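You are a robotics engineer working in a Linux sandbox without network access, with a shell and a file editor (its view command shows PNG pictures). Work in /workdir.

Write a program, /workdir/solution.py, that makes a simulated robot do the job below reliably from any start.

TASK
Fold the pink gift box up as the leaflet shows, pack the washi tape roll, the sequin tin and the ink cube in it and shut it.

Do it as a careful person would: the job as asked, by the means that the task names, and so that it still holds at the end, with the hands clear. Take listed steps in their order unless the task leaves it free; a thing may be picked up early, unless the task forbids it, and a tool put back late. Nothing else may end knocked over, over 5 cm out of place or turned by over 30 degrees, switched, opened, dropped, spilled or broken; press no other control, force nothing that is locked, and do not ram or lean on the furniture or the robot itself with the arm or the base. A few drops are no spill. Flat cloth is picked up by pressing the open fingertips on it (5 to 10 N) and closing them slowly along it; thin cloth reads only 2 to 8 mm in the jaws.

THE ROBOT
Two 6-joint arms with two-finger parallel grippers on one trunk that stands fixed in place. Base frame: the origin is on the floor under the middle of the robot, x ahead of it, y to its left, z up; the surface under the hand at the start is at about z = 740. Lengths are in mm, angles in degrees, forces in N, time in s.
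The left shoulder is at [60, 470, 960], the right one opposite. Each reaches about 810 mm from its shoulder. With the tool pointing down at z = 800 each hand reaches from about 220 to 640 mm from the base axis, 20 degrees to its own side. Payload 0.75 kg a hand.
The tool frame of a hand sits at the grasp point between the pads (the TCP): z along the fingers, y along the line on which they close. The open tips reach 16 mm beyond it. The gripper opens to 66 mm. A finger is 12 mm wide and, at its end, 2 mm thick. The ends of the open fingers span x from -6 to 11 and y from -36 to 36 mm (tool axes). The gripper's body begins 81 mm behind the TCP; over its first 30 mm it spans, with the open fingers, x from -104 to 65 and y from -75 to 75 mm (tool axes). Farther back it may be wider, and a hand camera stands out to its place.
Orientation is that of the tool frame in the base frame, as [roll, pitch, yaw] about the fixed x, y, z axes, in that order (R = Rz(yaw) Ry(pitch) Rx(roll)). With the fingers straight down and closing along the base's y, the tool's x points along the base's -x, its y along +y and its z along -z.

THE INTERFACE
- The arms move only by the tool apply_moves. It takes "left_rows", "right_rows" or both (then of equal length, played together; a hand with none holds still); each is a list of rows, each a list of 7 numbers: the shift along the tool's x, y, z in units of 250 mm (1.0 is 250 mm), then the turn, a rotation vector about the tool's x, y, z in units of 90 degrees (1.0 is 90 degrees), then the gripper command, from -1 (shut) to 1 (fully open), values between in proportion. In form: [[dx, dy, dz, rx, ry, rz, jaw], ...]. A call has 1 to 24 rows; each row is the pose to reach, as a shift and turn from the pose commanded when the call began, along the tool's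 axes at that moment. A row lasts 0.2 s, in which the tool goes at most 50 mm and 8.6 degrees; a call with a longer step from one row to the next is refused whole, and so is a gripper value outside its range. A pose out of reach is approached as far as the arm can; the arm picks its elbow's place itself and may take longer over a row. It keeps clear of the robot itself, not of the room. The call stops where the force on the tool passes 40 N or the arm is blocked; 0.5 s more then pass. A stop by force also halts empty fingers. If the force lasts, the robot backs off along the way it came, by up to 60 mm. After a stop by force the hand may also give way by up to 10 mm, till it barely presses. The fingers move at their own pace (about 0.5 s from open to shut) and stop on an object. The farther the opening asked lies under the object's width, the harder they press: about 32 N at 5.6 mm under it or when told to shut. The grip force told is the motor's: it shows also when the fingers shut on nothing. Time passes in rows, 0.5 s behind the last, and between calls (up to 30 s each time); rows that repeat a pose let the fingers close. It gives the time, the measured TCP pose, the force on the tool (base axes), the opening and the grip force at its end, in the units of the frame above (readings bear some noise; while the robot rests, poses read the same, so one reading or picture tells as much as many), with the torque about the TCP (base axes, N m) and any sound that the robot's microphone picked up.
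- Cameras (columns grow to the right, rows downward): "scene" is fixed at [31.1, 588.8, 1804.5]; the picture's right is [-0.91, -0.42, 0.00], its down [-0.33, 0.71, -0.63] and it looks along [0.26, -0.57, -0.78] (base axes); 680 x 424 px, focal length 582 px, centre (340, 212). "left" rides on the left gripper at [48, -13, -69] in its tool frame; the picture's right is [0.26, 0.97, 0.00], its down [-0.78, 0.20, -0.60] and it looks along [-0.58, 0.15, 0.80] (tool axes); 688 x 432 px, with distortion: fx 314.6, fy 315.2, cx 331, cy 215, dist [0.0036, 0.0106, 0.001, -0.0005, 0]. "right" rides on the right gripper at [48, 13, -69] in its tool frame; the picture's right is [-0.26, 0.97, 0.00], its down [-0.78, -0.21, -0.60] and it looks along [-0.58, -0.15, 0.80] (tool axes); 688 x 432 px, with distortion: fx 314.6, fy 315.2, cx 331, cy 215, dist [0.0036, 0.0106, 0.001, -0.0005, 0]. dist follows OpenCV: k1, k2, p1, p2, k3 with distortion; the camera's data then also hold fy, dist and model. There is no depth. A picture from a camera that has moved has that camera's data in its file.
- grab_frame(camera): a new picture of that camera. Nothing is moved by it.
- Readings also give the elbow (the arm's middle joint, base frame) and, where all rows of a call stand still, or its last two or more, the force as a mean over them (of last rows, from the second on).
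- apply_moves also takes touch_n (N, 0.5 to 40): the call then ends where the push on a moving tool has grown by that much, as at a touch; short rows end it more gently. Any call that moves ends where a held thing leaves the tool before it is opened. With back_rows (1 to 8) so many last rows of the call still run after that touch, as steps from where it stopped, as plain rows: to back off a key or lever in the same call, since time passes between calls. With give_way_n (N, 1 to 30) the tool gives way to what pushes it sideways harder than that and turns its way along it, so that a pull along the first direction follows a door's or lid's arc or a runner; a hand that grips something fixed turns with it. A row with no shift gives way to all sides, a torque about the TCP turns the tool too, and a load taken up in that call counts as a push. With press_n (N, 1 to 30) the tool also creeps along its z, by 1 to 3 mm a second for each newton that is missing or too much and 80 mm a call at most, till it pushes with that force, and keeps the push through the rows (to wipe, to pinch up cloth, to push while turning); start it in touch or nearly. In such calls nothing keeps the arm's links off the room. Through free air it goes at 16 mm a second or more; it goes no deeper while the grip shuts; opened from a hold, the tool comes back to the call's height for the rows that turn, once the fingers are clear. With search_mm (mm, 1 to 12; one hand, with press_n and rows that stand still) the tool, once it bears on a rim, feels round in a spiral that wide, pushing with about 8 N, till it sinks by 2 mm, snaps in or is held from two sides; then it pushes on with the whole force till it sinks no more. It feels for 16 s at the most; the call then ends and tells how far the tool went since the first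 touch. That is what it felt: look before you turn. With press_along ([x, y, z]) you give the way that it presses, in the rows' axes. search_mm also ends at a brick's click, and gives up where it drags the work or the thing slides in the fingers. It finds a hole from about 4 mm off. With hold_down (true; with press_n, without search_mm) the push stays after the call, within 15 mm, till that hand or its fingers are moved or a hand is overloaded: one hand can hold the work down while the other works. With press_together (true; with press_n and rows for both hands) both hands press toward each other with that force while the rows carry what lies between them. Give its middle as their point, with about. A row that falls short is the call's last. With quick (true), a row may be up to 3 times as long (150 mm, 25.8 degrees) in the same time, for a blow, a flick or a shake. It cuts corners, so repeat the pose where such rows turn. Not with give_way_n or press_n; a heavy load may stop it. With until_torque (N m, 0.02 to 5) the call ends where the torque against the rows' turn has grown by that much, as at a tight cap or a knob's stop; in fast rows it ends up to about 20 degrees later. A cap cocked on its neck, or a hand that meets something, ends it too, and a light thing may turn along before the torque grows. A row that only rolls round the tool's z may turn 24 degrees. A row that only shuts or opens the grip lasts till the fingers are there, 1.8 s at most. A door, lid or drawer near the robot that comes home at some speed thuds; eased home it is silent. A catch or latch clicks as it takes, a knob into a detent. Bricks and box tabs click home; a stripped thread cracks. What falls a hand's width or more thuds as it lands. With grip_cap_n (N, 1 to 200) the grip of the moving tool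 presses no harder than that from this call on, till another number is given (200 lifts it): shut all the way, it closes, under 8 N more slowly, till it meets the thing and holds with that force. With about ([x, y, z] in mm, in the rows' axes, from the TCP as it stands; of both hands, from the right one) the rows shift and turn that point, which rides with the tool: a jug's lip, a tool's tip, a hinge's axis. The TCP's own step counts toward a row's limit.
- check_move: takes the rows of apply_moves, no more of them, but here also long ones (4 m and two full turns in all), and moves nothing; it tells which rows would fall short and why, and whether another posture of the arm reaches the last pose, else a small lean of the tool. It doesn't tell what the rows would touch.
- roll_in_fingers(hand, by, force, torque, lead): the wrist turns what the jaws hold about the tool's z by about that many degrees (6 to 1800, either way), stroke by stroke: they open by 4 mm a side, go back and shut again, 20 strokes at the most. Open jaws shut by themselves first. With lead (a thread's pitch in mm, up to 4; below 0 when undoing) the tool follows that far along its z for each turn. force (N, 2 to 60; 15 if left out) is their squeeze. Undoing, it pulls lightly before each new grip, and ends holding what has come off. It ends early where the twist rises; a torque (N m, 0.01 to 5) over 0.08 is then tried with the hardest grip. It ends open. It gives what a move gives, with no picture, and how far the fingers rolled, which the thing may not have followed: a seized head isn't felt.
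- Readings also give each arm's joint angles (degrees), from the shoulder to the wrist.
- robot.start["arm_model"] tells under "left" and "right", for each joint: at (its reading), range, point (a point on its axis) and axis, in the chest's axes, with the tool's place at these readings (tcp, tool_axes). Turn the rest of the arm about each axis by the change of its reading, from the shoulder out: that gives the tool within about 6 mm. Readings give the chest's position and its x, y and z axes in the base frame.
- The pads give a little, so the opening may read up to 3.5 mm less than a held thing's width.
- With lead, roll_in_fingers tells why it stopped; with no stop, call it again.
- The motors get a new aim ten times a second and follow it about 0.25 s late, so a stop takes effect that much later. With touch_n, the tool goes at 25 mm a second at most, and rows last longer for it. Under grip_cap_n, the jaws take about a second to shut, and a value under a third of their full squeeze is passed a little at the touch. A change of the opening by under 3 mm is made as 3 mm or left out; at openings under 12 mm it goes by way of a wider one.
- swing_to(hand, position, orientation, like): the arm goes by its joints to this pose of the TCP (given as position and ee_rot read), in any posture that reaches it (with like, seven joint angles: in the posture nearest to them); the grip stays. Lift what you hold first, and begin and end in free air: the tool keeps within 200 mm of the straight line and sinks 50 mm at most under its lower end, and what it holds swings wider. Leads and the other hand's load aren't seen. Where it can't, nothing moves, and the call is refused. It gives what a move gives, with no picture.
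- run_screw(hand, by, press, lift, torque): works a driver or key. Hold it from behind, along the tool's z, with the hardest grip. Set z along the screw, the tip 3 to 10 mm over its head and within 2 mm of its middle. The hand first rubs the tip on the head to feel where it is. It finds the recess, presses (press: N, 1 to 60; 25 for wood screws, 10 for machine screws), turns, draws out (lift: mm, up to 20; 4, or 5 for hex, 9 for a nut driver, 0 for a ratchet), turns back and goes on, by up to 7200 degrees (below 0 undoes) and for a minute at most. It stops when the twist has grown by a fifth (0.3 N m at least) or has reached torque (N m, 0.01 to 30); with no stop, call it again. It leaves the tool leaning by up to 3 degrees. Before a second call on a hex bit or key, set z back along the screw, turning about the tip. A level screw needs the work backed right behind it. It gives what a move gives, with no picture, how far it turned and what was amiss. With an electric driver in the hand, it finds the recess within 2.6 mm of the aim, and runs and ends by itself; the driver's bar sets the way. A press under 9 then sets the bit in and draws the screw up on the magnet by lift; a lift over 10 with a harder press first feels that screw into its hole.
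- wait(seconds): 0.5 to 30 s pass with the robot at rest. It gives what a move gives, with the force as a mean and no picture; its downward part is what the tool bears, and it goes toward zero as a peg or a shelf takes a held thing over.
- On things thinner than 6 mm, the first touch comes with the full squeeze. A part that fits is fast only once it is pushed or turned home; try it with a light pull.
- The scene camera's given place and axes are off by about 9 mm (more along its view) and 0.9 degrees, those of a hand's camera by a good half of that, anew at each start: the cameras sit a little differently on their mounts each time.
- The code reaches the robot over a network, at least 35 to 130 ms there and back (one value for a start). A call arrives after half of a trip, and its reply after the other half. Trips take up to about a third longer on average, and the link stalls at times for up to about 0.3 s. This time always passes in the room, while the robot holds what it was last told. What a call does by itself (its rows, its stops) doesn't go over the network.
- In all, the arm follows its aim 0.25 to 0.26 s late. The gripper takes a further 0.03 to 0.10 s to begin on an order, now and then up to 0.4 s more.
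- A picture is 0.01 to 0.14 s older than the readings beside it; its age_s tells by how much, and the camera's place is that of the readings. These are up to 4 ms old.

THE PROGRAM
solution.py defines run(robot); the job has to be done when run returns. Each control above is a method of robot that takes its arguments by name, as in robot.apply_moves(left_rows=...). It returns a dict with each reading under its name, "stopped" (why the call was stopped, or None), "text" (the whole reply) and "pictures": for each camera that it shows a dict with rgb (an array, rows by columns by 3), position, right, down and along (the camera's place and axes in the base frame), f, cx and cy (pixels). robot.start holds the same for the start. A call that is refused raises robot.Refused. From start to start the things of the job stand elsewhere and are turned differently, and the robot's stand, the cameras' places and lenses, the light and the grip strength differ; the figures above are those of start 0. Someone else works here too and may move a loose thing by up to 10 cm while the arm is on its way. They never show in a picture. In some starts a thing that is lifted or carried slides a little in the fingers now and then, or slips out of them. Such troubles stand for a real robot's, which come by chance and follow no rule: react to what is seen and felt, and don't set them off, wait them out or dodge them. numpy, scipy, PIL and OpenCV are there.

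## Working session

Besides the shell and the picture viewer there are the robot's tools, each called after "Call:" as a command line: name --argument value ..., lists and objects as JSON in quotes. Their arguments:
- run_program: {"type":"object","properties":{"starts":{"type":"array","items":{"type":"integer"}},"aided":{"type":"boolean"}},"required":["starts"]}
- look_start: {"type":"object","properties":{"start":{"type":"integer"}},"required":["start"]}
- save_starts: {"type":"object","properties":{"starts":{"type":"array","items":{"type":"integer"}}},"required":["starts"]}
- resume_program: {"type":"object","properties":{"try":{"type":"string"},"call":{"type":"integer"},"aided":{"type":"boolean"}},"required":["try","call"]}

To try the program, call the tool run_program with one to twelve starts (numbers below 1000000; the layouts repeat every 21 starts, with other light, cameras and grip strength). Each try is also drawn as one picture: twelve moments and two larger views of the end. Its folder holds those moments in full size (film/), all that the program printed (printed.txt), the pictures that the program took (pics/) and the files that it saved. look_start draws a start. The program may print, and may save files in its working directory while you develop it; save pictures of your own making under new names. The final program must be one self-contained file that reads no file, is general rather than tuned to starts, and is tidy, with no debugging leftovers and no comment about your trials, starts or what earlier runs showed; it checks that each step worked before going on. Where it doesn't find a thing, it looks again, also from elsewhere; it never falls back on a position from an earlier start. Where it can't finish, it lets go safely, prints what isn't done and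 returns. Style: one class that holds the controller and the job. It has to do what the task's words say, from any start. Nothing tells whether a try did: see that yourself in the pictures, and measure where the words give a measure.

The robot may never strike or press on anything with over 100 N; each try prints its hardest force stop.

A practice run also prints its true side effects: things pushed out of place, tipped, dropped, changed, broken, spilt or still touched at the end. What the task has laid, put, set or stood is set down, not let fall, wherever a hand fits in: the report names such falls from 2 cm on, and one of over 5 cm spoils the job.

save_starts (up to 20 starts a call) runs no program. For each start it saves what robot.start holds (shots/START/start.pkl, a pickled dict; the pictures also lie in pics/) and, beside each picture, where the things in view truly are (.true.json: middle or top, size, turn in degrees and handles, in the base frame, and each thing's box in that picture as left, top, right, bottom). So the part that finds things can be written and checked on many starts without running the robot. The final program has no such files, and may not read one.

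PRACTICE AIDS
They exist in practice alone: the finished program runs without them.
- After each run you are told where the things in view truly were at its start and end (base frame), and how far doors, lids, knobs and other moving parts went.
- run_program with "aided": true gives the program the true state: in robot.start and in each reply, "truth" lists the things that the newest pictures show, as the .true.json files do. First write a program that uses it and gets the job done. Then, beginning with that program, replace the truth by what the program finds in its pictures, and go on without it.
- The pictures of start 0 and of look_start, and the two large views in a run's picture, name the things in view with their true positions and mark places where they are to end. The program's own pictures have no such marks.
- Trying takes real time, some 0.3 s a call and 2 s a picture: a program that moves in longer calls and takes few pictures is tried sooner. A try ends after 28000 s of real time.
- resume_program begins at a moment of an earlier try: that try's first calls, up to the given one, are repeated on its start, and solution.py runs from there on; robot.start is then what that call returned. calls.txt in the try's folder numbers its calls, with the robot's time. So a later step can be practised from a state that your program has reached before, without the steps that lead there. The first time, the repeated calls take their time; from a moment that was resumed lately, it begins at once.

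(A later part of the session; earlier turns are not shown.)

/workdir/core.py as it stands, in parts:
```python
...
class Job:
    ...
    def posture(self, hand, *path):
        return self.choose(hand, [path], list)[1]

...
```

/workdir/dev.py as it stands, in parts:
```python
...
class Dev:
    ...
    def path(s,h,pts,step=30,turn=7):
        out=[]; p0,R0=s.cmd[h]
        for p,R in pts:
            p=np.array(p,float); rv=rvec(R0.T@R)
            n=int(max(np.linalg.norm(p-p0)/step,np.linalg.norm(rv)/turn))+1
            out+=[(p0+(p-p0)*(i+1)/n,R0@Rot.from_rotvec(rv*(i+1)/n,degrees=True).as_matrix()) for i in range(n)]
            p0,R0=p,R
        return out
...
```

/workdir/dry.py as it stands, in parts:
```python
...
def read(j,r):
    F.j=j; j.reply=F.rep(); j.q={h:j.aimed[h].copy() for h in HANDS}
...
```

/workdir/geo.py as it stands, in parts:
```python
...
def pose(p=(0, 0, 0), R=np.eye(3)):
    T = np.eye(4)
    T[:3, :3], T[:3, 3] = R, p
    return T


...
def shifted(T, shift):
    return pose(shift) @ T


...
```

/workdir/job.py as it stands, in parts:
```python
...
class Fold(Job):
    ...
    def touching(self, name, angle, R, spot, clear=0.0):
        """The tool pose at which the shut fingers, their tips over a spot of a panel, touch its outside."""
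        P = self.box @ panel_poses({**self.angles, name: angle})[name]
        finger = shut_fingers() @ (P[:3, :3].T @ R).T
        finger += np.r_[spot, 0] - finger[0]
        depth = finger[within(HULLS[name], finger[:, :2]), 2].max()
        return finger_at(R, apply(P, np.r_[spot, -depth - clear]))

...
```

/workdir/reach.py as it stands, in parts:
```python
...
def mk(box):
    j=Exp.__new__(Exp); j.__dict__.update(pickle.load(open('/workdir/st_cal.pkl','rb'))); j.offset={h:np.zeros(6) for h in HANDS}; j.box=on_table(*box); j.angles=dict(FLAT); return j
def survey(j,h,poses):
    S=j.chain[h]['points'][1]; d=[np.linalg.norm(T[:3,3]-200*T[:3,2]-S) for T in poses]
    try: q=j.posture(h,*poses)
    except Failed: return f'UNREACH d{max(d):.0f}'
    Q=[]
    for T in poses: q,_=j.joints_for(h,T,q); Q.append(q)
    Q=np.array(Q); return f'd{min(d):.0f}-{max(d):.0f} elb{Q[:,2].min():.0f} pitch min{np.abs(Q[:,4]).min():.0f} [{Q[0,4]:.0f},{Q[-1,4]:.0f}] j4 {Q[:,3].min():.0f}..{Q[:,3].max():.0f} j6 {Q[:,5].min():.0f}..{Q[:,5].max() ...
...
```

```bash
cd /workdir && cat job.py exp.py solution.py dry.py
```

```text
from core import *

TIP = 16.3


def sin(degrees):
    return np.sin(np.radians(degrees))


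def cos(degrees):
    return np.cos(np.radians(degrees))


def tool_axes(fingers, closing, back):
    """The tool's axes from where the fingers point and close; the camera is on the side of back."""
    z = unit(fingers)
    x = unit(np.cross(closing, z))
    x = x if x @ back > 0 else -x
    return np.transpose([x, np.cross(z, x), z])


def placed(R, on_tool, point):
    """The tool pose that brings a point of the tool to a point."""
    return pose(np.asarray(point, float) - R @ on_tool, R)


def shut_fingers():
    """Points on the shut fingers in the tool frame; the first is the middle of the tips."""
    return np.array([(3, 0, TIP)] + [(x, side * (1.6 + 0.43 * u), TIP - u) for u in range(0, 40, 2)
                                     for x in (-2 - 0.19 * u, 8.1 + 0.21 * u) for side in (-1, 1)])


class Fold(Job):
    def slide(self, goal):
        """Drag the flat blank to a place, with a hand on each end."""
        holds = {"left": finger_at(aim(-70, 25), (0, 100, 4)),
                 "right": finger_at(aim(70, 25), (0, -170, 4))}
        start = self.box
        self.move(**{h: [shifted(start @ T, 60 * Z), shifted(start @ T, 8 * Z)] for h, T in holds.items()})
        self.move(speed=40, **{h: [Stop(start @ T, -8 * Z)] for h, T in holds.items()})
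        ways = {h: (goal @ T - start @ T)[:3, 3] for h, T in holds.items()}
        self.move(speed=40, rest=2, **{h: [Stop(blend(start, goal, u) @ T, 4 * unit(ways[h]) - 8 * Z) for u in np.linspace(0, 1, 5)]
                               for h, T in holds.items()})
        self.trace("slid", *HANDS)
        self.move(speed=60, **{h: [Stop(goal @ T, -8 * Z), goal @ T, shifted(goal @ T, 50 * Z)] for h, T in holds.items()})
        self.box = goal

    def trace(self, tag, *hands):
        pass

    def crease(self, name, along=0.0):
        """A frame on a crease: x along it, y to the panel as it lay flat, z the way it folds."""
        parent, point, axis, _ = PANELS[name]
        return self.box @ panel_poses(self.angles)[parent] @ pose(
            np.r_[point, CARD / 2] + along * np.abs(axis), np.transpose([axis, np.cross(Z, axis), Z]))

    def pinch_up(self, hand, name, along, width, lean, back, tilt, push):
        """Raise a panel off the table between a fingertip behind its crease and one on its edge."""
        C, start = self.crease(name, along), self.angles[name]
        back = C[:3, :3].T @ back
        heel = np.array([0, -4.0, 1.4])

        def span(angle):
            return np.array([0, width * cos(angle), width * sin(angle) - 1.3]) - heel

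        def at(angle, opening=None, height=0.0):
            across = rot(X, -start * width / (width - heel[1])) @ span(angle)
            R = tool_axes(np.cross(unit(across), X) * cos(lean) - np.sign(back[0]) * X * sin(lean), across, back)
            half = (opening or np.linalg.norm(across) * cos(start)) / 2
            finger = (3 + 5 * np.clip(lean / 10, -1, 1), -np.sign(R[:, 1] @ across) * half, TIP)
            return C @ placed(R, finger, heel + height * Z)

        def pressed(angle, push, share=1.0, opening=None):
            T = at(angle, opening)
            twist = share * np.cross(apply(C, heel) - T[:3, 3], -push * Z)
            return Stop(T, np.r_[-push * Z, twist + min(angle - start, 20) * 6 * C[:3, 0]])

        wide, top = span(start)[1] + 6, start + tilt
        self.move(**{hand: [Stop(self.posture(hand, at(start, wide, 60), at(start, wide), at(top)), jaw=wide),
                            at(start, wide, 6)]})
        self.settle(hand, at(start, wide, 3))
        self.move(speed=40, **{hand: [pressed(start, 12, 0, wide), pressed(start, 12, 0.6, wide)]})
        self.trace("down", hand)
        self.move(jaw={hand: 0}, rest=7, options=dict(grip_cap_n=8), **{hand: [pressed(start, 12, 0.6)]})
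        self.trace("shut", hand)
        self.move(speed=80, **{hand: [pressed(start + 4, push)] + [
            pressed(a, push) for a in np.linspace(start + 12, top, 6)]})
        self.trace("top", hand)
        self.read(self.robot.wait(seconds=4))
        rest = 0.62 * (top - 11)
        self.move(speed=90, **{hand: [pressed(top - 8, 10), Stop(at(top - 15), jaw=wide + 4), at(top - 20, height=60)]})
        self.angles[name] = rest

    def holding(self, C, angle, reach, slant, back, off=0.0):
        """The tool pose that holds a panel from its edge, the tips so far from the crease."""
        P = C @ pose(R=rot(X, angle))
        along = np.sign(C[:3, 0] @ back) * X
        R = tool_axes(-Y * cos(slant) - along * sin(slant), Z, along)
        return P @ finger_at(R, (0, reach + 5 * abs(sin(slant)), off))

    def overbend(self, hand, name, along, width, back, top, hold):
        """Grip a half-raised panel and bend it to an angle, from which it springs back."""
        C, start = self.crease(name, along), self.angles[name]
        steep = min(max(start + 25, 68), top)
        depth = min((width * sin(start) - 3) / sin(steep), width - 17)
        slant, posture = self.choose(
            hand, (10, 17, 24, 31, 38), penalty=lambda slant: slant * (6 if top > 130 else 2),
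            path_for=lambda slant: [self.holding(C, steep, width + 12, slant, back)] + [
                self.holding(C, a, width - depth, slant, back) for a in (steep, top)])

        def around(angle, opening, out=0.0, clear=0.0):
            turn = steep - angle
            return Stop(self.holding(C, steep, width * cos(turn) - depth + out, slant, back,
                                     opening / 2 - width * sin(turn) - CARD / 2 - clear), jaw=opening)

        def held(angle, out=0.0):
            return self.holding(C, angle, width - depth + out, slant, back)

        wide = min(depth * np.tan(np.radians(steep - start)) + 22, 60)
        first = around(start, wide, depth + 20, 9).pose
        print("!", name, "slant", slant, posture)
        self.move(**{hand: [Stop(self.joints_for(hand, first, posture)[0], jaw=wide), around(start, wide, 0, 9)]})
        self.trace("straddle", hand)
        way = [around(a, depth * np.tan(np.radians(steep - a)) + CARD) for a in np.linspace(start, steep, 4)]
        self.move(speed=50, rest=3, options=dict(grip_cap_n=200), **{hand: way[:-1] + [way[-1]._replace(jaw=0)]})
        self.trace("closed", hand)
        self.move(speed=110, **{hand: [Stop(held(a), -2 * Z) for a in np.linspace(steep, top, 9)]})
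        self.trace("top", hand)
        self.read(self.robot.wait(seconds=hold))
        rest = 0.655 * (top - 11)
        back_to = max(rest + 8, 70)
        self.move(speed=110, **{hand: [held(a) for a in np.linspace(top, back_to, 6)]})
        self.move(**{hand: [Stop(held(back_to), jaw=46), held(back_to, depth + 25)]})
        self.angles[name] = rest

    def hold_floor(self, hand, y, push):
        """Pin the floor to the table with the shut fingers."""
        s = SIGN[hand]
        T = self.box @ finger_at(aim(-s * 82, 30, s * 90), (0, y, 3.5))
        above = [T @ pose((0, 0, -d)) for d in (75, 8)]
        self.move(**{hand: [Stop(self.posture(hand, *above), jaw=0), above[1]]})
        self.settle(hand, above[1], 2)
        self.move(speed=50, **{hand: [T, Stop(T, -push * Z)]})

    def withdraw(self, hand, distance=75):
        T = self.tool(hand)
        self.move(**{hand: [T, T @ pose((0, 0, -distance))]})

    def touching(self, name, angle, R, spot, clear=0.0):
        """The tool pose at which the shut fingers, their tips over a spot of a panel, touch its outside."""
        P = self.box @ panel_poses({**self.angles, name: angle})[name]
        finger = shut_fingers() @ (P[:3, :3].T @ R).T
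        finger += np.r_[spot, 0] - finger[0]
        depth = finger[within(HULLS[name], finger[:, :2]), 2].max()
        return finger_at(R, apply(P, np.r_[spot, -depth - clear]))

    def fold_ear(self, hand, name, top):
        """Sweep an ear in with the shut fingers, to an angle from which it springs back."""
        sx, sy = np.sign(PANELS[name][3][0])
        reach = 46 if sy > 0 else 40

        def at(angle, clear=0.0, force=0.0):
            bearing = np.interp(angle, (75, 156), (100 if sx > 0 > sy else 90, 125))
            R = self.box[:3, :3] @ aim(np.degrees(np.arctan2(-sy * sin(bearing), -sx * cos(bearing))), 52)
            normal = (self.box @ panel_poses({**self.angles, name: angle})[name])[:3, 2]
            return Stop(self.touching(name, angle, R, (sx * 92, sy * (68.2 + reach)), clear), force * normal)

        start = self.angles[name]
        first = at(start, 8).pose
        self.move(**{hand: [Stop(self.posture(hand, shifted(first, 60 * Z), first, at(65).pose, at(top).pose), jaw=0), first]})
        self.settle(hand, first, 2)
        for part in np.array_split(np.linspace(start, top, 15), 3):
            self.move(speed=70, **{hand: [at(a, 0, 1 + a / 50) for a in part]})
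            self.trace("part", hand)
        self.settle(hand, at(top).pose, 1.5)
        self.trace("top", hand)
        self.read(self.robot.wait(seconds=4))
        self.angles[name] = 0.655 * (top - 11)
        way = [at(a, 0, f) for a, f in zip(np.linspace(top, self.angles[name] - 10, 5), np.linspace(3.5, 0, 5))]
        self.move(speed=90, **{hand: way + [shifted(way[-1].pose, 60 * Z)]})
from job import *
import pickle,time,glob
np.set_printoptions(precision=1,suppress=True,linewidth=200)
class Exp(Fold):
    log=[]
    def rel(s,h): return inv(s.box)@s.tool(h)
    def tip(s,h,f=0):
        return apply(s.rel(h),(3,f*s.reply[h+'_opening']/2,16.3))
    def say(s,h,tag="",f=0):
        r=s.reply; C=s.tool(h,s.order[h]); 
        print(f"{tag} t{r['clock']} {h[0]} tip",s.tip(h,f),'cmd-meas',s.box[:3,:3].T@(C[:3,3]-s.tool(h)[:3,3]),'dq',np.round(s.order[h]-s.q[h],2).tolist(),'F',s.box[:3,:3].T@r[h+'_contact_force'],'op',r[h+'_opening'],r['stopped'] or '',[l for l in r['text'].split('\n') if not l.startswith(('left_','right_','chest','clock','left joints','right joints'))] or '')
    def force(s,h):
        J=forward(s.chain[h],s.q[h])[1]; t=np.radians(s.order[h]-s.q[h]-s.lead[h]*.92)*STIFFNESS*1000
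        return s.box[:3,:3].T@np.linalg.lstsq(J[:3,:3].T,t[:3],rcond=None)[0]
    def brief(s,h,tag='',f=0): print(tag,h[0],'tip',s.tip(h,f),'Fest',s.force(h),s.reply['stopped'] or '',end=' ')
    def look(s,h):
        v=Job.look(s,h); s.log.append(dict(view={k:x for k,x in v.items() if k not in('pink','light','grey','logs')},cam=s.camera(v),box=s.box,angles=dict(s.angles),tools={k:s.tool(k) for k in HANDS},jaw={k:s.reply[k+'_opening'] for k in HANDS},truth=s.truth)); return v
    def dump(s): s.note(); pickle.dump(s.log,open('log.pkl','wb')); pickle.dump(STATES,open('states.pkl','wb'))
    def note(s): STATES[s.robot.n]=pickle.dumps({k:v for k,v in s.__dict__.items() if k not in('robot','reply','q','trace')})
    def move(s,*a,**k):
        s.note(); r=Job.move(s,*a,**k); s.note()
        if not r: print('STOP',s.robot.n,s.reply['stopped'],[l for l in s.reply['text'].split('\n') if 'reach' in l])
        return r
    def see(s,tag='',h='left'): s.look(h); s.show(f'#{s.robot.n} {tag}')
    def state(s): return dict(offset=s.offset,mount=s.mount,box=s.box,angles=s.angles,lead=s.lead,order=s.order,aimed=s.aimed,jaw=s.jaw,chain=s.chain,load=s.load)
    def keep(s,name): pickle.dump(s.state(),open(f'/workdir/st_{name}.pkl','wb')); print('KEEP',name,'call',s.robot.n)
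    def setup(s):
        t=time.time(); views,place=s.survey(); E=s.calibrate(views,place)
        print('cal',[(len(e),round(float(np.median(np.abs(e))),2)) for e in E],s.box[:3,3],rotvec(s.box[:3,:3])[2].round(1),s.offset,[ (s.mount[h]-MOUNT[h])[:3,3] for h in HANDS],round(time.time()-t))
    @property
    def truth(s): return s.robot.truth
    def show(s,tag=''):
        T=s.truth
        if T is None: return
        T=T if isinstance(T,list) else T['things']
        print(tag,'TRUTH',[(t['centre'],t['yaw']-180 if t['yaw']>0 else t['yaw']+180,t['tilt']) for t in T if t['name']=='pink gift box'],{t['name'][14:]:t['now'] for t in T if 'now' in t and abs(t['now'])>1.5})
class Wrap:
    def __init__(s,r): s.r=r; s.start=r.start; s.Refused=r.Refused; s.n=0; s.truth=r.start.get('truth')
    def __getattr__(s,k):
        f=getattr(s.r,k)
        def g(**a):
            s.n+=1; o=f(**a)
            if o.get('truth') is not None: s.truth=o['truth']
            return o
        return g
def resume(robot,name,call=25,cls=Exp):
    if name=='cal': st=pickle.load(open(f'/workdir/st_{name}.pkl','rb'))
    else: st=pickle.loads(pickle.load(open(glob.glob(f'/workdir/runs/{name}*/states.pkl')[0],'rb'))[call])
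    j=cls.__new__(cls); j.robot=Wrap(robot); j.robot.n=call; j.load={h:np.zeros(6) for h in HANDS}; j.__dict__.update(st); j.load={h:np.r_[j.load[h],0,0,0][:6] for h in HANDS}; j.q={}; j.read(robot.start); return j
STATES={}
def tipped(R,tip,f=0,opening=0):
    """tool pose (box frame) putting finger f's tip at tip"""
    return pose(np.array(tip,float)-R@np.array([3,f*opening/2,16.3]),R)
def along(d,flip):
    """tool axes in flat panel coords: z along d, y = flip*normal"""
    z=unit(np.r_[d,0]); y=flip*Z; return np.transpose([np.cross(y,z),y,z])
def fold(**k):
    return panel_poses({**FLAT,**{n.replace('_',' '):a for n,a in k.items()}})
def corner(R,opening=66):
    """tool coords of the lower finger's lowest tip corner (inner face), and its height when the finger touches the table"""
    f=-np.sign(R[2,1]); x=8 if R[2,0]<0 else -2
    return np.array([x,f*opening/2,16.3]),abs(R[2,1])*1.6
def put(R,c,p): return pose(np.array(p,float)-R@c,R)
def check(j,free=(),tag=''):
    e,m=j.inspect(free); print(tag,'FIT',len(e),'med',np.median(np.abs(e)).round(2),j.box[:2,3],rotvec(j.box[:3,:3])[2].round(1),{n:round(float(j.angles[n]),1) for n in free},end=' '); j.show(f'#{j.robot.n}')
def true(j,name):
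    T=j.truth
    if T is None: return np.nan
    T=T if isinstance(T,list) else T['things']
    name=name.replace('near','right').replace('far','left')
    return next((t['now'] for t in T if t['name'][14:]==name),np.nan)

def tell(j,h,tag,cam=None):
    r=j.reply; b=j.box[:3,:3].T
    print(tag,h[0],'tip',j.tip(h),'F',b@r[h+'_contact_force'],'M',np.round(b@r[h+'_wrist_torque'],2).tolist(),'op',r[h+'_opening'],r[h+'_grip_force'],end=' ')
    if cam: j.see(h=cam)
    else: print('#',j.robot.n)
def retruth(j,gauge=(6.6,-3.8)):
    T=j.truth
    if T is None: return
    T=T if isinstance(T,list) else T['things']
    for t in T:
        if t['name']=='pink gift box': j.box=on_table(t['centre'][0]+gauge[0],t['centre'][1]+gauge[1],(t['yaw'])%360-180)
import sys; sys.path.insert(0,'/workdir')
from exp import *
def run(robot):
    j=resume(robot,'033',96)
    try: go(j)
    finally: j.dump()
def go(j):
    fake=j.robot.start.get('fake'); j.box=on_table(429.6,64.2,9); j.angles.update({'near side':81,'far side':77})
    j.trace=lambda t,*hs:[tell(j,k,t,'scene') for k in hs]
    for hand,other,end,top in (('left','right','front',138),('right','left','back',156)):
        s=SIGN[hand]
        j.hold_floor(other,-s*40,14)
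        for side in ('near','far'):
            j.fold_ear(hand,f'{side} {end} ear',top); tell(j,hand,'off',hand)
            if true(j,f'{side} {end} ear')<30: return
        j.withdraw(other)
        j.move(**{h:[j.posture(h,j.lookout(h))] for h in HANDS})
    check(j)
"""kinematic dry run of solution.py: python dry.py"""
import sys,os; sys.path.insert(0,'/workdir'); os.makedirs('/tmp/dry',exist_ok=True); os.chdir('/tmp/dry')
import exp; from exp import *
import importlib.util
class Fake:
    Refused=RuntimeError
    def __init__(s): s.start={'fake':1}; s.t=0; s.j=None
    def rep(s):
        r=dict(stopped=None,text='',clock=s.t,pictures={})
        for h in HANDS: r.update({h+'_opening':max(s.j.jaw[h],2),h+'_grip_force':0,h+'_contact_force':np.zeros(3),h+'_wrist_torque':np.zeros(3)})
        return r
    def apply_moves(s,**k):
        for h in HANDS:
            if h+'_rows' in k:
                R=np.vstack([np.zeros(7),k[h+'_rows']]); 
                for a,b in zip(R,R[1:]):
                    d=np.linalg.norm(a[:3]-b[:3])*250; an=np.linalg.norm(rotvec(rot(a[3:6]*90).T@rot(b[3:6]*90)))
                    if d>50 or an>8.6: print('ROW TOO LONG',h,d,an)
                n=len(R)-1
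        s.t+=.2*n+.5; return s.rep()
    def wait(s,seconds): return s.rep()
F=Fake()
def read(j,r):
    F.j=j; j.reply=F.rep(); j.q={h:j.aimed[h].copy() for h in HANDS}
Job.read=read
def look(j,h): j.robot.n+=1; return None
Exp.look=look
Exp.locate=lambda j,v,free=(),**k:(np.zeros(3),None)
sp=importlib.util.spec_from_file_location('sol','/workdir/solution.py'); m=importlib.util.module_from_spec(sp); sp.loader.exec_module(m)
if len(sys.argv)<2:
    import io,contextlib
    buf=io.StringIO()
    try:
        with contextlib.redirect_stdout(buf): m.run(F)
    finally: print([l for l in buf.getvalue().split('\n') if 'TOO' in l or l.startswith('!')])
else: m.run(F)
print('dry ok',F.t)
```

```bash
cd /workdir && ls v runs | head -100 && cat sheet.py reach.py && ls runs/034_start3 runs/034_start3/pics | head -60
```

```text
runs:
002_start1
003_start1
004_start1
005_start0
005_start3
005_start5
006_start3
007_start3
008_start3
009_start3
010_start3
011_start3
012_start3
013_start3
014_start3
015_start3
016_start3
017_start3
018_start3
019_start3
020_start3
021_start3
022_start3
023_start3
024_start3
025_start3
026_start3
027_start3
028_start3
029_start3
030_start3
031_start3
032_start3
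033_start3
034_start3

v:
a.png
b.png
c.png
d.png
import sys,glob
from PIL import Image,ImageDraw
def sheet(fs,cols=2,scale=1,rot=False,out='/workdir/v/a.png',crop=None):
    ims=[]
    for f in fs:
        m=Image.open(f).convert('RGB') if isinstance(f,str) else Image.fromarray(f)
        if crop: m=m.crop(crop)
        if rot: m=m.rotate(180)
        m=m.resize((int(m.width*scale),int(m.height*scale)),Image.LANCZOS)
        if isinstance(f,str): ImageDraw.Draw(m).text((3,3),f.split('/')[-1],fill=(0,255,0))
        ims.append(m)
    w=max(m.width for m in ims);h=max(m.height for m in ims)
    W=Image.new('RGB',(w*cols,h*((len(ims)+cols-1)//cols)))
    for i,m in enumerate(ims): W.paste(m,((i%cols)*w,(i//cols)*h))
    W.save(out)
if __name__=='__main__':
    sheet(sys.argv[3:],int(sys.argv[1]),float(sys.argv[2]))
from exp import *
class R0: start=None
def mk(box):
    j=Exp.__new__(Exp); j.__dict__.update(pickle.load(open('/workdir/st_cal.pkl','rb'))); j.offset={h:np.zeros(6) for h in HANDS}; j.box=on_table(*box); j.angles=dict(FLAT); return j
def survey(j,h,poses):
    S=j.chain[h]['points'][1]; d=[np.linalg.norm(T[:3,3]-200*T[:3,2]-S) for T in poses]
    try: q=j.posture(h,*poses)
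    except Failed: return f'UNREACH d{max(d):.0f}'
    Q=[]
    for T in poses: q,_=j.joints_for(h,T,q); Q.append(q)
    Q=np.array(Q); return f'd{min(d):.0f}-{max(d):.0f} elb{Q[:,2].min():.0f} pitch min{np.abs(Q[:,4]).min():.0f} [{Q[0,4]:.0f},{Q[-1,4]:.0f}] j4 {Q[:,3].min():.0f}..{Q[:,3].max():.0f} j6 {Q[:,5].min():.0f}..{Q[:,5].max():.0f}'
if __name__=='__main__':
  for box in ((400,55,8),(420,55,8),(400,55,15)):
    j=mk(box); back=j.box[:3,1]
    for name,sl in (('near side',(10,15,25)),('far side',(25,30,35))):
        for s in sl:
            C=j.crease(name,42)
            print(box,name,s,survey(j,'left',[j.holding(C,68,55,s,back)]+[j.holding(C,a,20,s,back) for a in range(68,146,7)]))
runs/034_start3:
calls.txt
film
film.png
log.pkl
pics
printed.txt
solution.py
states.pkl

runs/034_start3/pics:
127_right.json
127_right.png
135_scene.json
135_scene.png
138_left.json
138_left.png
146_scene.json
146_scene.png
149_left.json
149_left.png
163_scene.json
163_scene.png
166_right.json
166_right.png
174_scene.json
174_scene.png
177_right.json
177_right.png
182_left.json
182_left.png
183_right.json
183_right.png
```

View /workdir/start0/pics/000_scene.png

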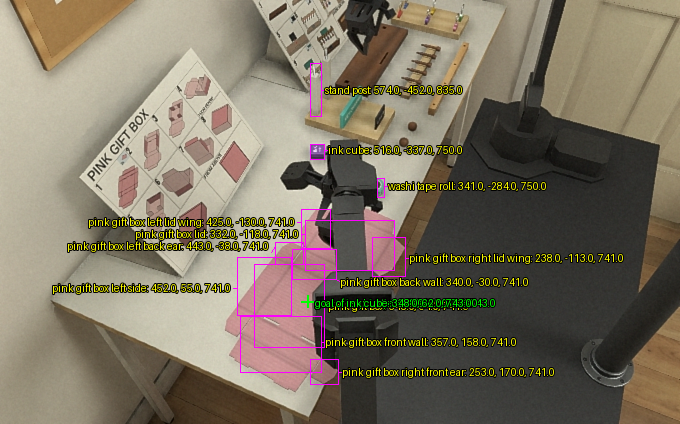

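View /workdir/runs/034_start3/film.png

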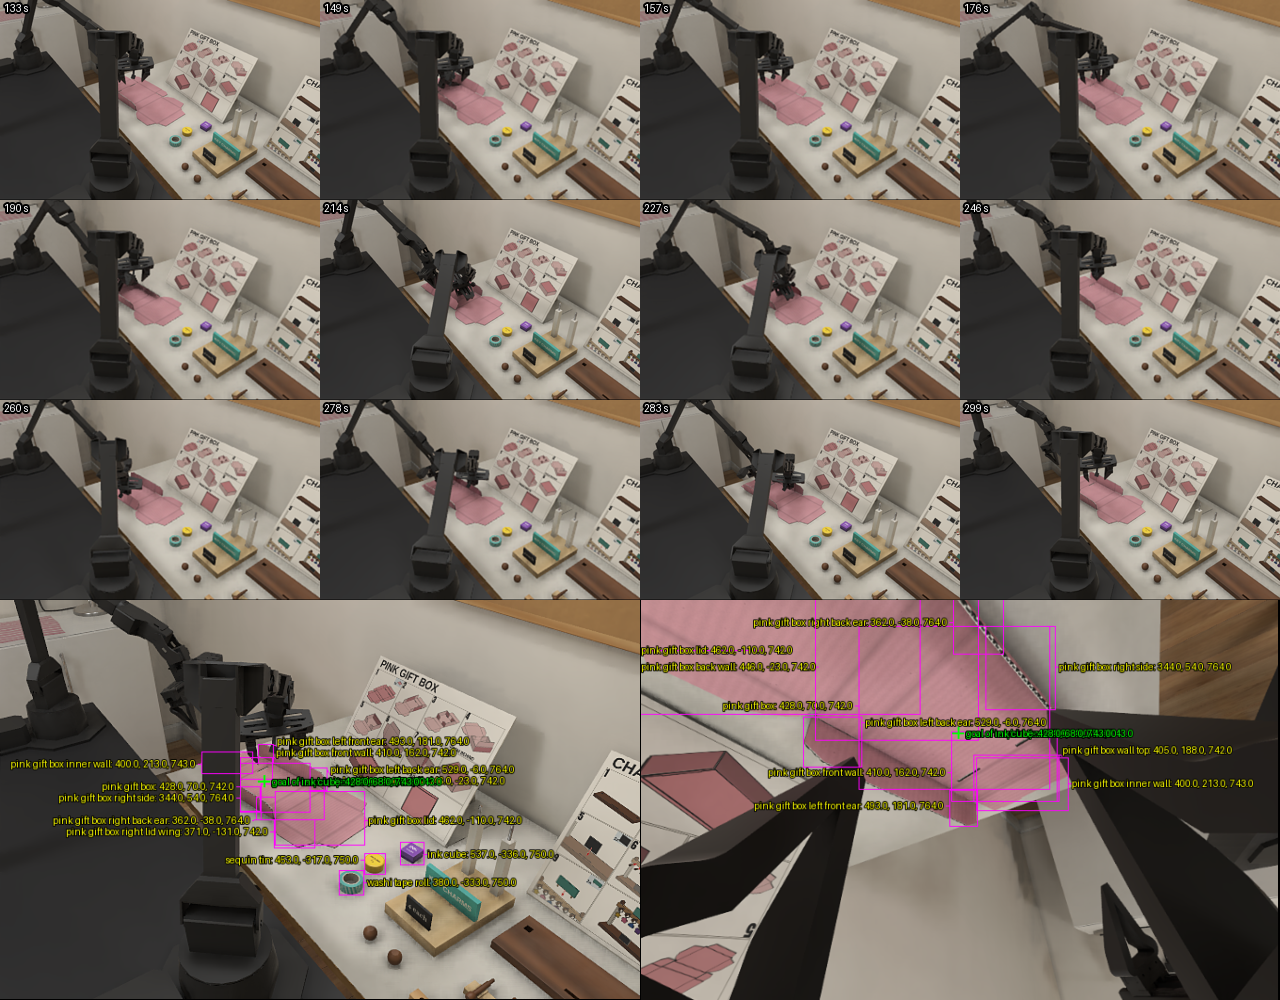

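```bash
cd /workdir && cat shots/3/pics/*scene.true.json 2>/dev/null | head -c 5000; ls shots/3 shots/3/pics
```

```text
{"time_s": 0.0, "things": [{"name": "pink gift box", "centre": [416.0, 35.0, 741.0], "size": [163.0, 143.0, 3.0], "yaw": 179.0, "tilt": 0, "foot_top_z": [740.0, 743.0], "box": [240, 181, 334, 233]}, {"name": "washi tape roll", "centre": [380.0, -333.0, 750.0], "size": [49.0, 49.0, 20.0], "yaw": -89.0, "tilt": 0, "foot_top_z": [740.0, 760.0], "box": [360, 287, 386, 313]}, {"name": "pink gift box inside", "top": [416.0, 33.0, 743.0], "size": [136.0, 106.0], "yaw": 179.0}, {"name": "sequin tin", "centre": [453.0, -317.0, 750.0], "size": [42.0, 42.0, 20.0], "yaw": -84.0, "tilt": 0, "foot_top_z": [740.0, 760.0], "box": [387, 269, 409, 291]}, {"name": "ink cube", "centre": [537.0, -336.0, 750.0], "size": [35.0, 35.0, 20.0], "yaw": -82.0, "tilt": 0, "foot_top_z": [740.0, 760.0], "box": [425, 257, 450, 281]}, {"name": "pink gift box right side", "centre": [312.0, 37.0, 741.0], "moves": "turns", "axis": [0.02, 1.0, 0.0], "pivot": [335.0, 37.0, 741.0], "now": 0.0, "shut_open": [90.0, 0.0], "box": [223, 203, 269, 240]}, {"name": "price board", "centre": [409.0, -487.0, 777.0], "size": [60.0, 5.0, 48.0], "yaw": -90.0, "tilt": 0, "foot_top_z": [753.0, 801.0], "box": [431, 313, 460, 352]}, {"name": "ball nut", "centre": [329.0, -455.0, 752.0], "size": [26.0, 26.0, 23.0], "yaw": -90.0, "tilt": 0, "foot_top_z": [740.0, 763.0], "box": [386, 346, 401, 362]}, {"name": "pink gift box right front ear", "centre": [314.0, 134.0, 741.0], "handles": [[319.0, 156.0, 741.0]], "moves": "turns", "axis": [1.0, -0.02, 0.0], "pivot": [313.0, 105.0, 741.0], "now": -0.0, "shut_open": [90.0, 0.0], "box": [217, 192, 239, 209]}, {"name": "pink gift box lid flap", "centre": [411.0, -233.0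, 741.0], "handles": [[411.0, -244.0, 741.0]], "moves": "turns", "axis": [-1.0, 0.02, 0.0], "pivot": [411.0, -215.0, 741.0], "now": 0.0, "shut_open": [90.0, 0.0], "box": [318, 251, 384, 286]}, {"name": "pink gift box front wall", "centre": [418.0, 129.0, 741.0], "moves": "turns", "axis": [1.0, -0.02, 0.0], "pivot": [418.0, 107.0, 741.0], "now": -0.0, "shut_open": [90.0, 0.0], "box": [231, 173, 301, 202]}, {"name": "pink gift box right back ear", "centre": [310.0, -57.0, 741.0], "handles": [[314.0, -76.0, 741.0]], "moves": "turns", "axis": [-1.0, 0.02, 0.0], "pivot": [310.0, -31.0, 741.0], "now": 0.0, "shut_open": [90.0, 0.0], "box": [251, 233, 280, 251]}, {"name": "header sign", "centre": [489.0, -487.0, 779.0], "size": [124.0, 10.0, 60.0], "yaw": -90.0, "tilt": 0, "foot_top_z": [749.0, 809.0], "box": [451, 280, 512, 342]}, {"name": "pink gift box wall top", "centre": [419.0, 155.0, 741.0], "moves": "turns", "axis": [1.0, -0.02, 0.0], "pivot": [418.0, 152.0, 741.0], "now": -0.0, "shut_open": [90.0, 0.0], "box": [232, 173, 291, 193]}, {"name": "pink gift box back wall", "centre": [414.0, -59.0, 741.0], "moves": "turns", "axis": [-1.0, 0.02, 0.0], "pivot": [415.0, -37.0, 741.0], "now": -0.0, "shut_open": [90.0, 0.0], "box": [270, 209, 345, 244]}, {"name": "stand post", "centre": [574.0, -452.0, 835.0], "size": [18.0, 18.0, 174.0], "yaw": -90.0, "tilt": 0, "foot_top_z": [747.0, 922.0], "box": [490, 218, 515, 293]}]}shots/3:
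pics
start.pkl

shots/3/pics:
000_left.json
000_left.png
000_left.true.json
000_right.json
000_right.png
000_right.true.json
000_scene.json
000_scene.png
000_scene.true.json
```

```bash
cd /workdir && cat > /tmp/r1.py <<'E'
import sys; sys.path.insert(0,'/workdir')
from reach import *
for box in ((429.6,64.2,9),(410,55,5),(395,50,0)):
  j=mk(box); j.angles.update({'near side':81,'far side':77})
  for hand,name,top in (('right','far back ear',156),('right','near back ear',156),('left','far front ear',138),('left','near front ear',138)):
    sx, sy = np.sign(PANELS[name][3][0]); reach=46 if sy>0 else 40
    def at(angle,b0,b1,lean):
        bearing=np.interp(angle,(75,156),(b0,b1))
        R=j.box[:3,:3]@aim(np.degrees(np.arctan2(-sy*sin(bearing),-sx*cos(bearing))),lean)
        return j.touching(name,angle,R,(sx*92,sy*(68.2+reach)))
    for b0,b1,lean in ((100,125,52),(90,125,52),(110,125,52)):
        print(box,name,b0,survey(j,hand,[at(a,b0,b1,lean) for a in np.linspace(0,top,12)]))
E
python /tmp/r1.py
```

```text
(429.6, 64.2, 9) far back ear 100 d507-563 elb54 pitch min15 [49,15] j4 64..89 j6 -108..-99
(429.6, 64.2, 9) far back ear 90 UNREACH d587
(429.6, 64.2, 9) far back ear 110 d496-546 elb63 pitch min15 [38,15] j4 70..91 j6 -112..-99
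(429.6, 64.2, 9) near back ear 100 d431-571 elb50 pitch min50 [50,76] j4 54..78 j6 -135..-113
(429.6, 64.2, 9) near back ear 90 d407-571 elb50 pitch min44 [44,76] j4 54..91 j6 -139..-113
(429.6, 64.2, 9) near back ear 110 d455-571 elb50 pitch min57 [57,76] j4 54..68 j6 -133..-113
(429.6, 64.2, 9) far front ear 100 d377-424 elb102 pitch min24 [-40,-24] j4 -86..-30 j6 18..44
(429.6, 64.2, 9) far front ear 90 d387-445 elb97 pitch min25 [47,25] j4 81..144 j6 -158..-131
(429.6, 64.2, 9) far front ear 110 d362-409 elb106 pitch min23 [-34,-23] j4 -71..-24 j6 15..38
(429.6, 64.2, 9) near front ear 100 d299-438 elb99 pitch min45 [-47,-55] j4 -109..-73 j6 17..46
(429.6, 64.2, 9) near front ear 90 d279-432 elb100 pitch min41 [-45,-53] j4 -106..-57 j6 11..46
(429.6, 64.2, 9) near front ear 110 d322-445 elb97 pitch min49 [-49,-57] j4 -111..-88 j6 22..47
(410, 55, 5) far back ear 100 d475-523 elb72 pitch min12 [42,12] j4 73..119 j6 -128..-109
(410, 55, 5) far back ear 90 d482-545 elb63 pitch min12 [53,12] j4 65..119 j6 -128..-108
(410, 55, 5) far back ear 110 d462-506 elb78 pitch min12 [33,12] j4 83..119 j6 -128..-112
(410, 55, 5) near back ear 100 d396-539 elb65 pitch min46 [46,68] j4 58..89 j6 -142..-118
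(410, 55, 5) near back ear 90 d374-539 elb65 pitch min40 [-41,-68] j4 -122..-77 j6 32..62
(410, 55, 5) near back ear 110 d420-539 elb65 pitch min52 [52,68] j4 58..77 j6 -138..-118
(410, 55, 5) far front ear 100 d376-428 elb101 pitch min25 [41,25] j4 91..146 j6 -159..-135
(410, 55, 5) far front ear 90 d387-450 elb95 pitch min26 [48,26] j4 79..140 j6 -156..-131
(410, 55, 5) far front ear 110 d363-412 elb106 pitch min24 [-35,-24] j4 -74..-28 j6 17..39
(410, 55, 5) near front ear 100 d299-438 elb99 pitch min47 [-47,-56] j4 -110..-77 j6 17..46
(410, 55, 5) near front ear 90 d278-432 elb100 pitch min42 [-46,-55] j4 -108..-61 j6 12..45
(410, 55, 5) near front ear 110 d323-444 elb97 pitch min50 [-50,-58] j4 -112..-91 j6 22..46
(395, 50, 0) far back ear 100 d445-483 elb85 pitch min11 [37,11] j4 86..155 j6 -160..-120
(395, 50, 0) far back ear 90 d454-504 elb78 pitch min11 [46,11] j4 74..155 j6 -160..-116
(395, 50, 0) far back ear 110 d431-469 elb90 pitch min11 [-29,-11] j4 -81..-25 j6 21..55
(395, 50, 0) near back ear 100 d367-512 elb76 pitch min42 [-42,-61] j4 -117..-79 j6 31..59
(395, 50, 0) near back ear 90 d347-512 elb76 pitch min37 [-39,-61] j4 -117..-62 j6 24..59
(395, 50, 0) near back ear 110 d390-512 elb76 pitch min47 [47,61] j4 63..87 j6 -143..-121
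(395, 50, 0) far front ear 100 d382-441 elb98 pitch min26 [44,26] j4 85..137 j6 -155..-132
(395, 50, 0) far front ear 90 d390-463 elb92 pitch min27 [51,27] j4 74..132 j6 -152..-129
(395, 50, 0) far front ear 110 d369-423 elb103 pitch min26 [-37,-26] j4 -81..-37 j6 22..43
(395, 50, 0) near front ear 100 d306-443 elb97 pitch min49 [-49,-59] j4 -113..-84 j6 19..45
(395, 50, 0) near front ear 90 d283-436 elb99 pitch min44 [-47,-57] j4 -111..-69 j6 14..45
(395, 50, 0) near front ear 110 d330-449 elb96 pitch min52 [52,61] j4 65..83 j6 -156..-134
```

```bash
cd /workdir && python - <<'E'
s=open('job.py').read()
s=s.replace("(100 if sx > 0 > sy else 90, 125)","(105 if sx > 0 > sy else 90, 125)")
s=s.replace("self.posture(hand, shifted(first, 60 * Z), first, at(65).pose, at(top).pose)","self.posture(hand, first @ pose((0, 0, -90)), first, at(65).pose, at(top).pose)")
open('job.py','w').write(s)
E
python dry.py
```

```text
[]
dry ok 74.3
```

Call:
resume_program --try "033_start3" --call 96 --aided true

```text
start 3: the program ran to its end; ended at 316 s after 72 calls; force stops 0; side effects: none; picture: runs/035_start3/film.png
truly, at the start (base frame, mm): pink gift box middle [416.0, 35.0, 741.0], turned 179.0 degrees; washi tape roll middle [380.0, -333.0, 750.0], turned -89.0 degrees; pink gift box inside top [416.0, 33.0, 743.0], turned 179.0 degrees; sequin tin middle [453.0, -317.0, 750.0], turned -84.0 degrees; ink cube middle [537.0, -336.0, 750.0], turned -82.0 degrees; pink gift box right side middle [312.0, 37.0, 741.0], turned to 0.0 degrees (shut 90.0, open 0.0); price board middle [409.0, -487.0, 777.0], turned -90.0 degrees; ball nut middle [329.0, -455.0, 752.0], turned -90.0 degrees; pink gift box right front ear middle [314.0, 134.0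, 741.0], turned to -0.0 degrees (shut 90.0, open 0.0); pink gift box lid flap middle [411.0, -233.0, 741.0], turned to 0.0 degrees (shut 90.0, open 0.0); pink gift box front wall middle [418.0, 129.0, 741.0], turned to -0.0 degrees (shut 90.0, open 0.0); pink gift box right back ear middle [310.0, -57.0, 741.0], turned to 0.0 degrees (shut 90.0, open 0.0); header sign middle [489.0, -487.0, 779.0], turned -90.0 degrees; pink gift box wall top middle [419.0, 155.0, 741.0], turned to -0.0 degrees (shut 90.0, open 0.0); pink gift box back wall middle [414.0, -59.0, 741.0], turned to -0.0 degrees (shut 90.0, open 0.0); stand post middle [574.0, -452.0, 835.0], turned -90.0 degrees
truly, at the end (base frame, mm): pink gift box middle [422.0, 67.0, 741.0], turned -171.0 degrees; washi tape roll middle [380.0, -333.0, 750.0], turned -89.0 degrees; pink gift box inside top [422.0, 65.0, 743.0], turned -171.0 degrees; sequin tin middle [453.0, -317.0, 750.0], turned -84.0 degrees; ink cube middle [537.0, -336.0, 750.0], turned -82.0 degrees; pink gift box right front ear middle [351.0, 130.0, 771.0], turned to 79.1 degrees (shut 90.0, open 0.0); pink gift box right back ear middle [371.0, -11.0, 770.0], turned to 89.5 degrees (shut 90.0, open 0.0); pink gift box right lid wing middle [359.0, -132.0, 742.0], turned to 0.6 degrees (shut 90.0, open 0.0); pink gift box wall top middle [403.0, 185.0, 742.0], turned to 0.2 degrees (shut 90.0, open 0.0); pink gift box inner wall middle [399.0, 211.0, 742.0], turned to -0.0 degrees (shut 90.0, open 0.0); pink gift box front wall middle [407.0, 160.0, 742.0], turned to 0.1 degrees (shut 90.0, open 0.0); pink gift box back wall middle [437.0, -26.0, 742.0], turned to 0.0 degrees (shut 90.0, open 0.0); pink gift box lid middle [451.0,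 -114.0, 742.0], turned to -0.0 degrees (shut 90.0, open 0.0); pink gift box right side middle [335.0, 53.0, 763.0], turned to 74.7 degrees (shut 90.0, open 0.0); pink gift box left front ear middle [475.0, 150.0, 774.0], turned to 78.9 degrees (shut 90.0, open 0.0); pink gift box left back ear middle [500.0, 11.0, 773.0], turned to 91.2 degrees (shut 90.0, open 0.0)
truly, parts that move: pink gift box right side turns from 90 (shut) to 0 (open) degrees: 0 at the start, 0 to 86.1 on the way, 74.7 at the end; pink gift box right front ear turns from 90 (shut) to 0 (open) degrees: -0 at the start, -1.1 to 152 on the way, 79.1 at the end; pink gift box lid flap turns from 90 (shut) to 0 (open) degrees: 0 at the start, 0 to 0 on the way, 0 at the end; pink gift box front wall turns from 90 (shut) to 0 (open) degrees: -0 at the start, -0 to 0.1 on the way, 0.1 at the end; pink gift box right back ear turns from 90 (shut) to 0 (open) degrees: 0 at the start, -1.1 to 171.1 on the way, 89.5 at the end; pink gift box wall top turns from 90 (shut) to 0 (open) degrees: -0 at the start, -0 to 0.3 on the way, 0.2 at the end; pink gift box back wall turns from 90 (shut) to 0 (open) degrees: -0 at the start, -0.2 to 0.1 on the way, 0 at the end; pink gift box right lid wing turns from 90 (shut) to 0 (open) degrees: 0.6 at the start, 0.6 to 0.6 on the way, 0.6 at the end
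, 'left side': 69.3}
part r tip [-47.5 -59.2  19.2] F [-5.9 -3.3  3. ] M [-0.01, -0.09, -0.14] op 0.0 15.8 #139  TRUTH [([422.0, 67.0, 741.0], 9.0, 0)] {'right back ear': 111.3, 'right front ear': 79.2, 'left front ear': 78.9, 'right side': 76.9, 'left side': 69.3}
part r tip [-74.8 -27.5  12. ] F [-8.1 -7.   2.8] M [0.06, -0.06, -0.17] op 0.0 15.7 #141  TRUTH [([422.0, 67.0, 741.0], 9.0, 0)] {'right back ear': 171.1, 'right side': 76.6, 'right front ear': 79.2, 'left front ear': 78.9, 'left side': 69.3}
top r tip [-61.9 -33.1  17. ] F [-6.9 -5.   2. ] M [0.06, -0.1, -0.15] op 0.0 15.9 #146  TRUTH [([422.0, 67.0, 741.0], 9.0, 0)] {'right back ear': 151.8, 'right side': 74.7, 'right front ear': 79.2, 'left front ear': 78.9, 'left side': 69.3}
off r tip [-33.7 -85.1  81.5] F [ 4.7  3.1 -3.8] M [-0.04, -0.06, -0.17] op 0.0 16.0 #149  TRUTH [([422.0, 66.0, 741.0], 9.0, 0)] {'right front ear': 79.1, 'left front ear': 78.9, 'right back ear': 89.5, 'right side': 74.7, 'left side': 69.3}
part r tip [  56.3 -100.5   14.3] F [ 8.8  3.5 -6.1] M [0.06, 0.05, 0.18] op 0.0 15.2 #153  TRUTH [([422.0, 66.0, 741.0], 9.0, 0)] {'left back ear': 50.4, 'right front ear': 79.1, 'left front ear': 78.9, 'right side': 74.7, 'left side': 75.8}
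part r tip [ 41.5 -63.1  19.5] F [ 6.3  2.2 -4.8] M [0.04, 0.01, 0.17] op 0.0 15.7 #155  TRUTH [([422.0, 66.0, 741.0], 9.0, 0)] {'left back ear': 105.9, 'right front ear': 79.1, 'left front ear': 78.9, 'left side': 75.2, 'right side': 74.7, 'right back ear': 89.5}
part r tip [ 69.5 -38.6  18.2] F [-4.1 -3.6  3.7] M [0.11, 0.07, 0.1] op 0.0 15.9 #157  TRUTH [([422.0, 66.0, 741.0], 9.0, 0)] {'left back ear': 156.8, 'left side': 64.2, 'right front ear': 79.1, 'left front ear': 78.9, 'right side': 74.7, 'right back ear': 89.5}
top r tip [ 64.7 -33.5  15.8] F [-5.2 -3.4  4.2] M [-0.03, -0.02, -0.15] op 0.0 15.5 #160  TRUTH [([422.0, 66.0, 741.0], 9.0, 0)] {'left back ear': 155.3, 'left side': 64.5, 'right front ear': 79.1, 'left front ear': 78.9, 'right side': 74.7, 'right back ear': 89.5}
off r tip [ 39.8 -74.7  73.9] F [ 7.2  4.2 -3.7] M [-0.03, -0.11, -0.14] op 0.0 15.8 #163  TRUTH [([422.0, 66.0, 741.0], 9.0, 0)] {'right front ear': 79.1, 'left back ear': 91.2, 'left front ear': 78.9, 'right side': 74.7, 'left side': 64.3, 'right back ear': 89.5}
 FIT 520 med 1.19 [427.7  63.1] 9.0 {} #168 TRUTH [([422.0, 67.0, 741.0], 9.0, 0)] {'right front ear': 79.1, 'right back ear': 89.5, 'right side': 74.7, 'left front ear': 78.9, 'left back ear': 91.2}
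```

```bash
cd /workdir && cut -c1-260 runs/035_start3/printed.txt | head -14; ls runs/035_start3/pics/*.png; python sheet.py 2 1 $(ls runs/035_start3/pics/*.png | tail -2)
```

```text
part l tip [-57.2 105.8  16.9] F [-4.8  3.   3.2] M [-0.17, 0.06, -0.04] op 0.0 15.5 #101  TRUTH [([423.0, 69.0, 741.0], 9.0, 0)] {'right front ear': 41.3, 'right side': 86.1, 'left side': 77.0}
part l tip [-40.2  71.   21. ] F [-3.3  2.6  3.7] M [0.16, -0.03, 0.13] op 0.0 15.6 #103  TRUTH [([423.0, 69.0, 741.0], 9.0, 0)] {'right front ear': 95.0, 'right side': 84.4, 'left side': 77.0}
part l tip [-59.2  34.   17.5] F [-4.6  4.2  2.6] M [0.03, -0.09, 0.16] op 0.0 15.9 #105  TRUTH [([423.0, 69.0, 741.0], 9.0, 0)] {'right front ear': 152.0, 'right side': 81.9, 'left side': 77.0}
top l tip [-48.3  36.5  17.9] F [-1.7  2.7  2.6] M [0.14, -0.16, 0.02] op 0.0 15.8 #109  TRUTH [([423.0, 69.0, 741.0], 9.0, 0)] {'right front ear': 138.3, 'right side': 77.9, 'left side': 77.0}
off l tip [-34.7  91.1  80.3] F [ 4.2 -3.8 -5.3] M [-0.17, 0.06, -0.08] op 0.0 15.7 #112  TRUTH [([423.0, 69.0, 741.0], 9.0, 0)] {'right front ear': 79.2, 'right side': 77.2, 'left side': 77.0}
part l tip [ 58.1 106.1  19. ] F [ 5.9 -1.2 -5.4] M [-0.1, 0.05, -0.14] op 0.0 15.5 #116  TRUTH [([423.0, 69.0, 741.0], 9.0, 0)] {'left front ear': 42.8, 'right side': 77.2, 'left side': 80.0, 'right front ear': 79.2}
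part l tip [38.5 71.3 24.6] F [ 4.5 -1.2 -5.3] M [-0.09, 0.05, -0.18] op 0.0 16.0 #118  TRUTH [([423.0, 69.0, 741.0], 9.0, 0)] {'left front ear': 93.7, 'left side': 78.8, 'right front ear': 79.2, 'right side': 77.2}
part l tip [55.6 36.6 22.5] F [-2.8  4.2  3.3] M [-0.12, -0.09, -0.08] op 0.0 15.4 #120  TRUTH [([423.0, 69.0, 741.0], 9.0, 0)] {'left front ear': 141.6, 'left side': 73.5, 'right side': 77.2, 'right front ear': 79.2}
top l tip [50.6 36.5 19.3] F [ 3.1 -3.1 -5. ] M [-0.18, -0.06, -0.01] op 0.0 16.2 #124  TRUTH [([423.0, 69.0, 741.0], 9.0, 0)] {'left front ear': 137.2, 'left side': 69.2, 'right side': 77.2, 'right front ear': 79.2}
off l tip [38.9 87.4 79.6] F [ 6.  -3.5 -4.1] M [0.1, -0.14, 0.05] op 0.0 15.7 #127  TRUTH [([423.0, 69.0, 741.0], 9.0, 0)] {'left front ear': 79.0, 'right side': 77.2, 'left side': 69.3, 'right front ear': 79.2}
part r tip [-58.  -98.9  17.3] F [-4.7 -3.   2.1] M [-0.08, -0.05, -0.13] op 0.0 15.5 #137  TRUTH [([422.0, 67.0, 741.0], 9.0, 0)] {'right back ear': 51.4, 'right front ear': 79.2, 'left front ear': 78.9, 'right side': 77.8, 'left side': 69.3}
part r tip [-47.5 -59.2  19.2] F [-5.9 -3.3  3. ] M [-0.01, -0.09, -0.14] op 0.0 15.8 #139  TRUTH [([422.0, 67.0, 741.0], 9.0, 0)] {'right back ear': 111.3, 'right front ear': 79.2, 'left front ear': 78.9, 'right side': 76.9, 'left side': 69.3}
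part r tip [-74.8 -27.5  12. ] F [-8.1 -7.   2.8] M [0.06, -0.06, -0.17] op 0.0 15.7 #141  TRUTH [([422.0, 67.0, 741.0], 9.0, 0)] {'right back ear': 171.1, 'right side': 76.6, 'right front ear': 79.2, 'left front ear': 78.9, 'left side': 69.3}
top r tip [-61.9 -33.1  17. ] F [-6.9 -5.   2. ] M [0.06, -0.1, -0.15] op 0.0 15.9 #146  TRUTH [([422.0, 67.0, 741.0], 9.0, 0)] {'right back ear': 151.8, 'right side': 74.7, 'right front ear': 79.2, 'left front ear': 78.9, 'left side': 69.3}
runs/035_start3/pics/128_right.png
runs/035_start3/pics/134_scene.png
runs/035_start3/pics/136_scene.png
runs/035_start3/pics/138_scene.png
runs/035_start3/pics/142_scene.png
runs/035_start3/pics/145_left.png
runs/035_start3/pics/150_scene.png
runs/035_start3/pics/152_scene.png
runs/035_start3/pics/154_scene.png
runs/035_start3/pics/158_scene.png
runs/035_start3/pics/161_left.png
runs/035_start3/pics/173_scene.png
runs/035_start3/pics/175_scene.png
runs/035_start3/pics/177_scene.png
runs/035_start3/pics/182_scene.png
runs/035_start3/pics/185_right.png
runs/035_start3/pics/189_scene.png
runs/035_start3/pics/191_scene.png
runs/035_start3/pics/193_scene.png
runs/035_start3/pics/196_scene.png
runs/035_start3/pics/199_right.png
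runs/035_start3/pics/204_left.png
runs/035_start3/pics/205_right.png
```

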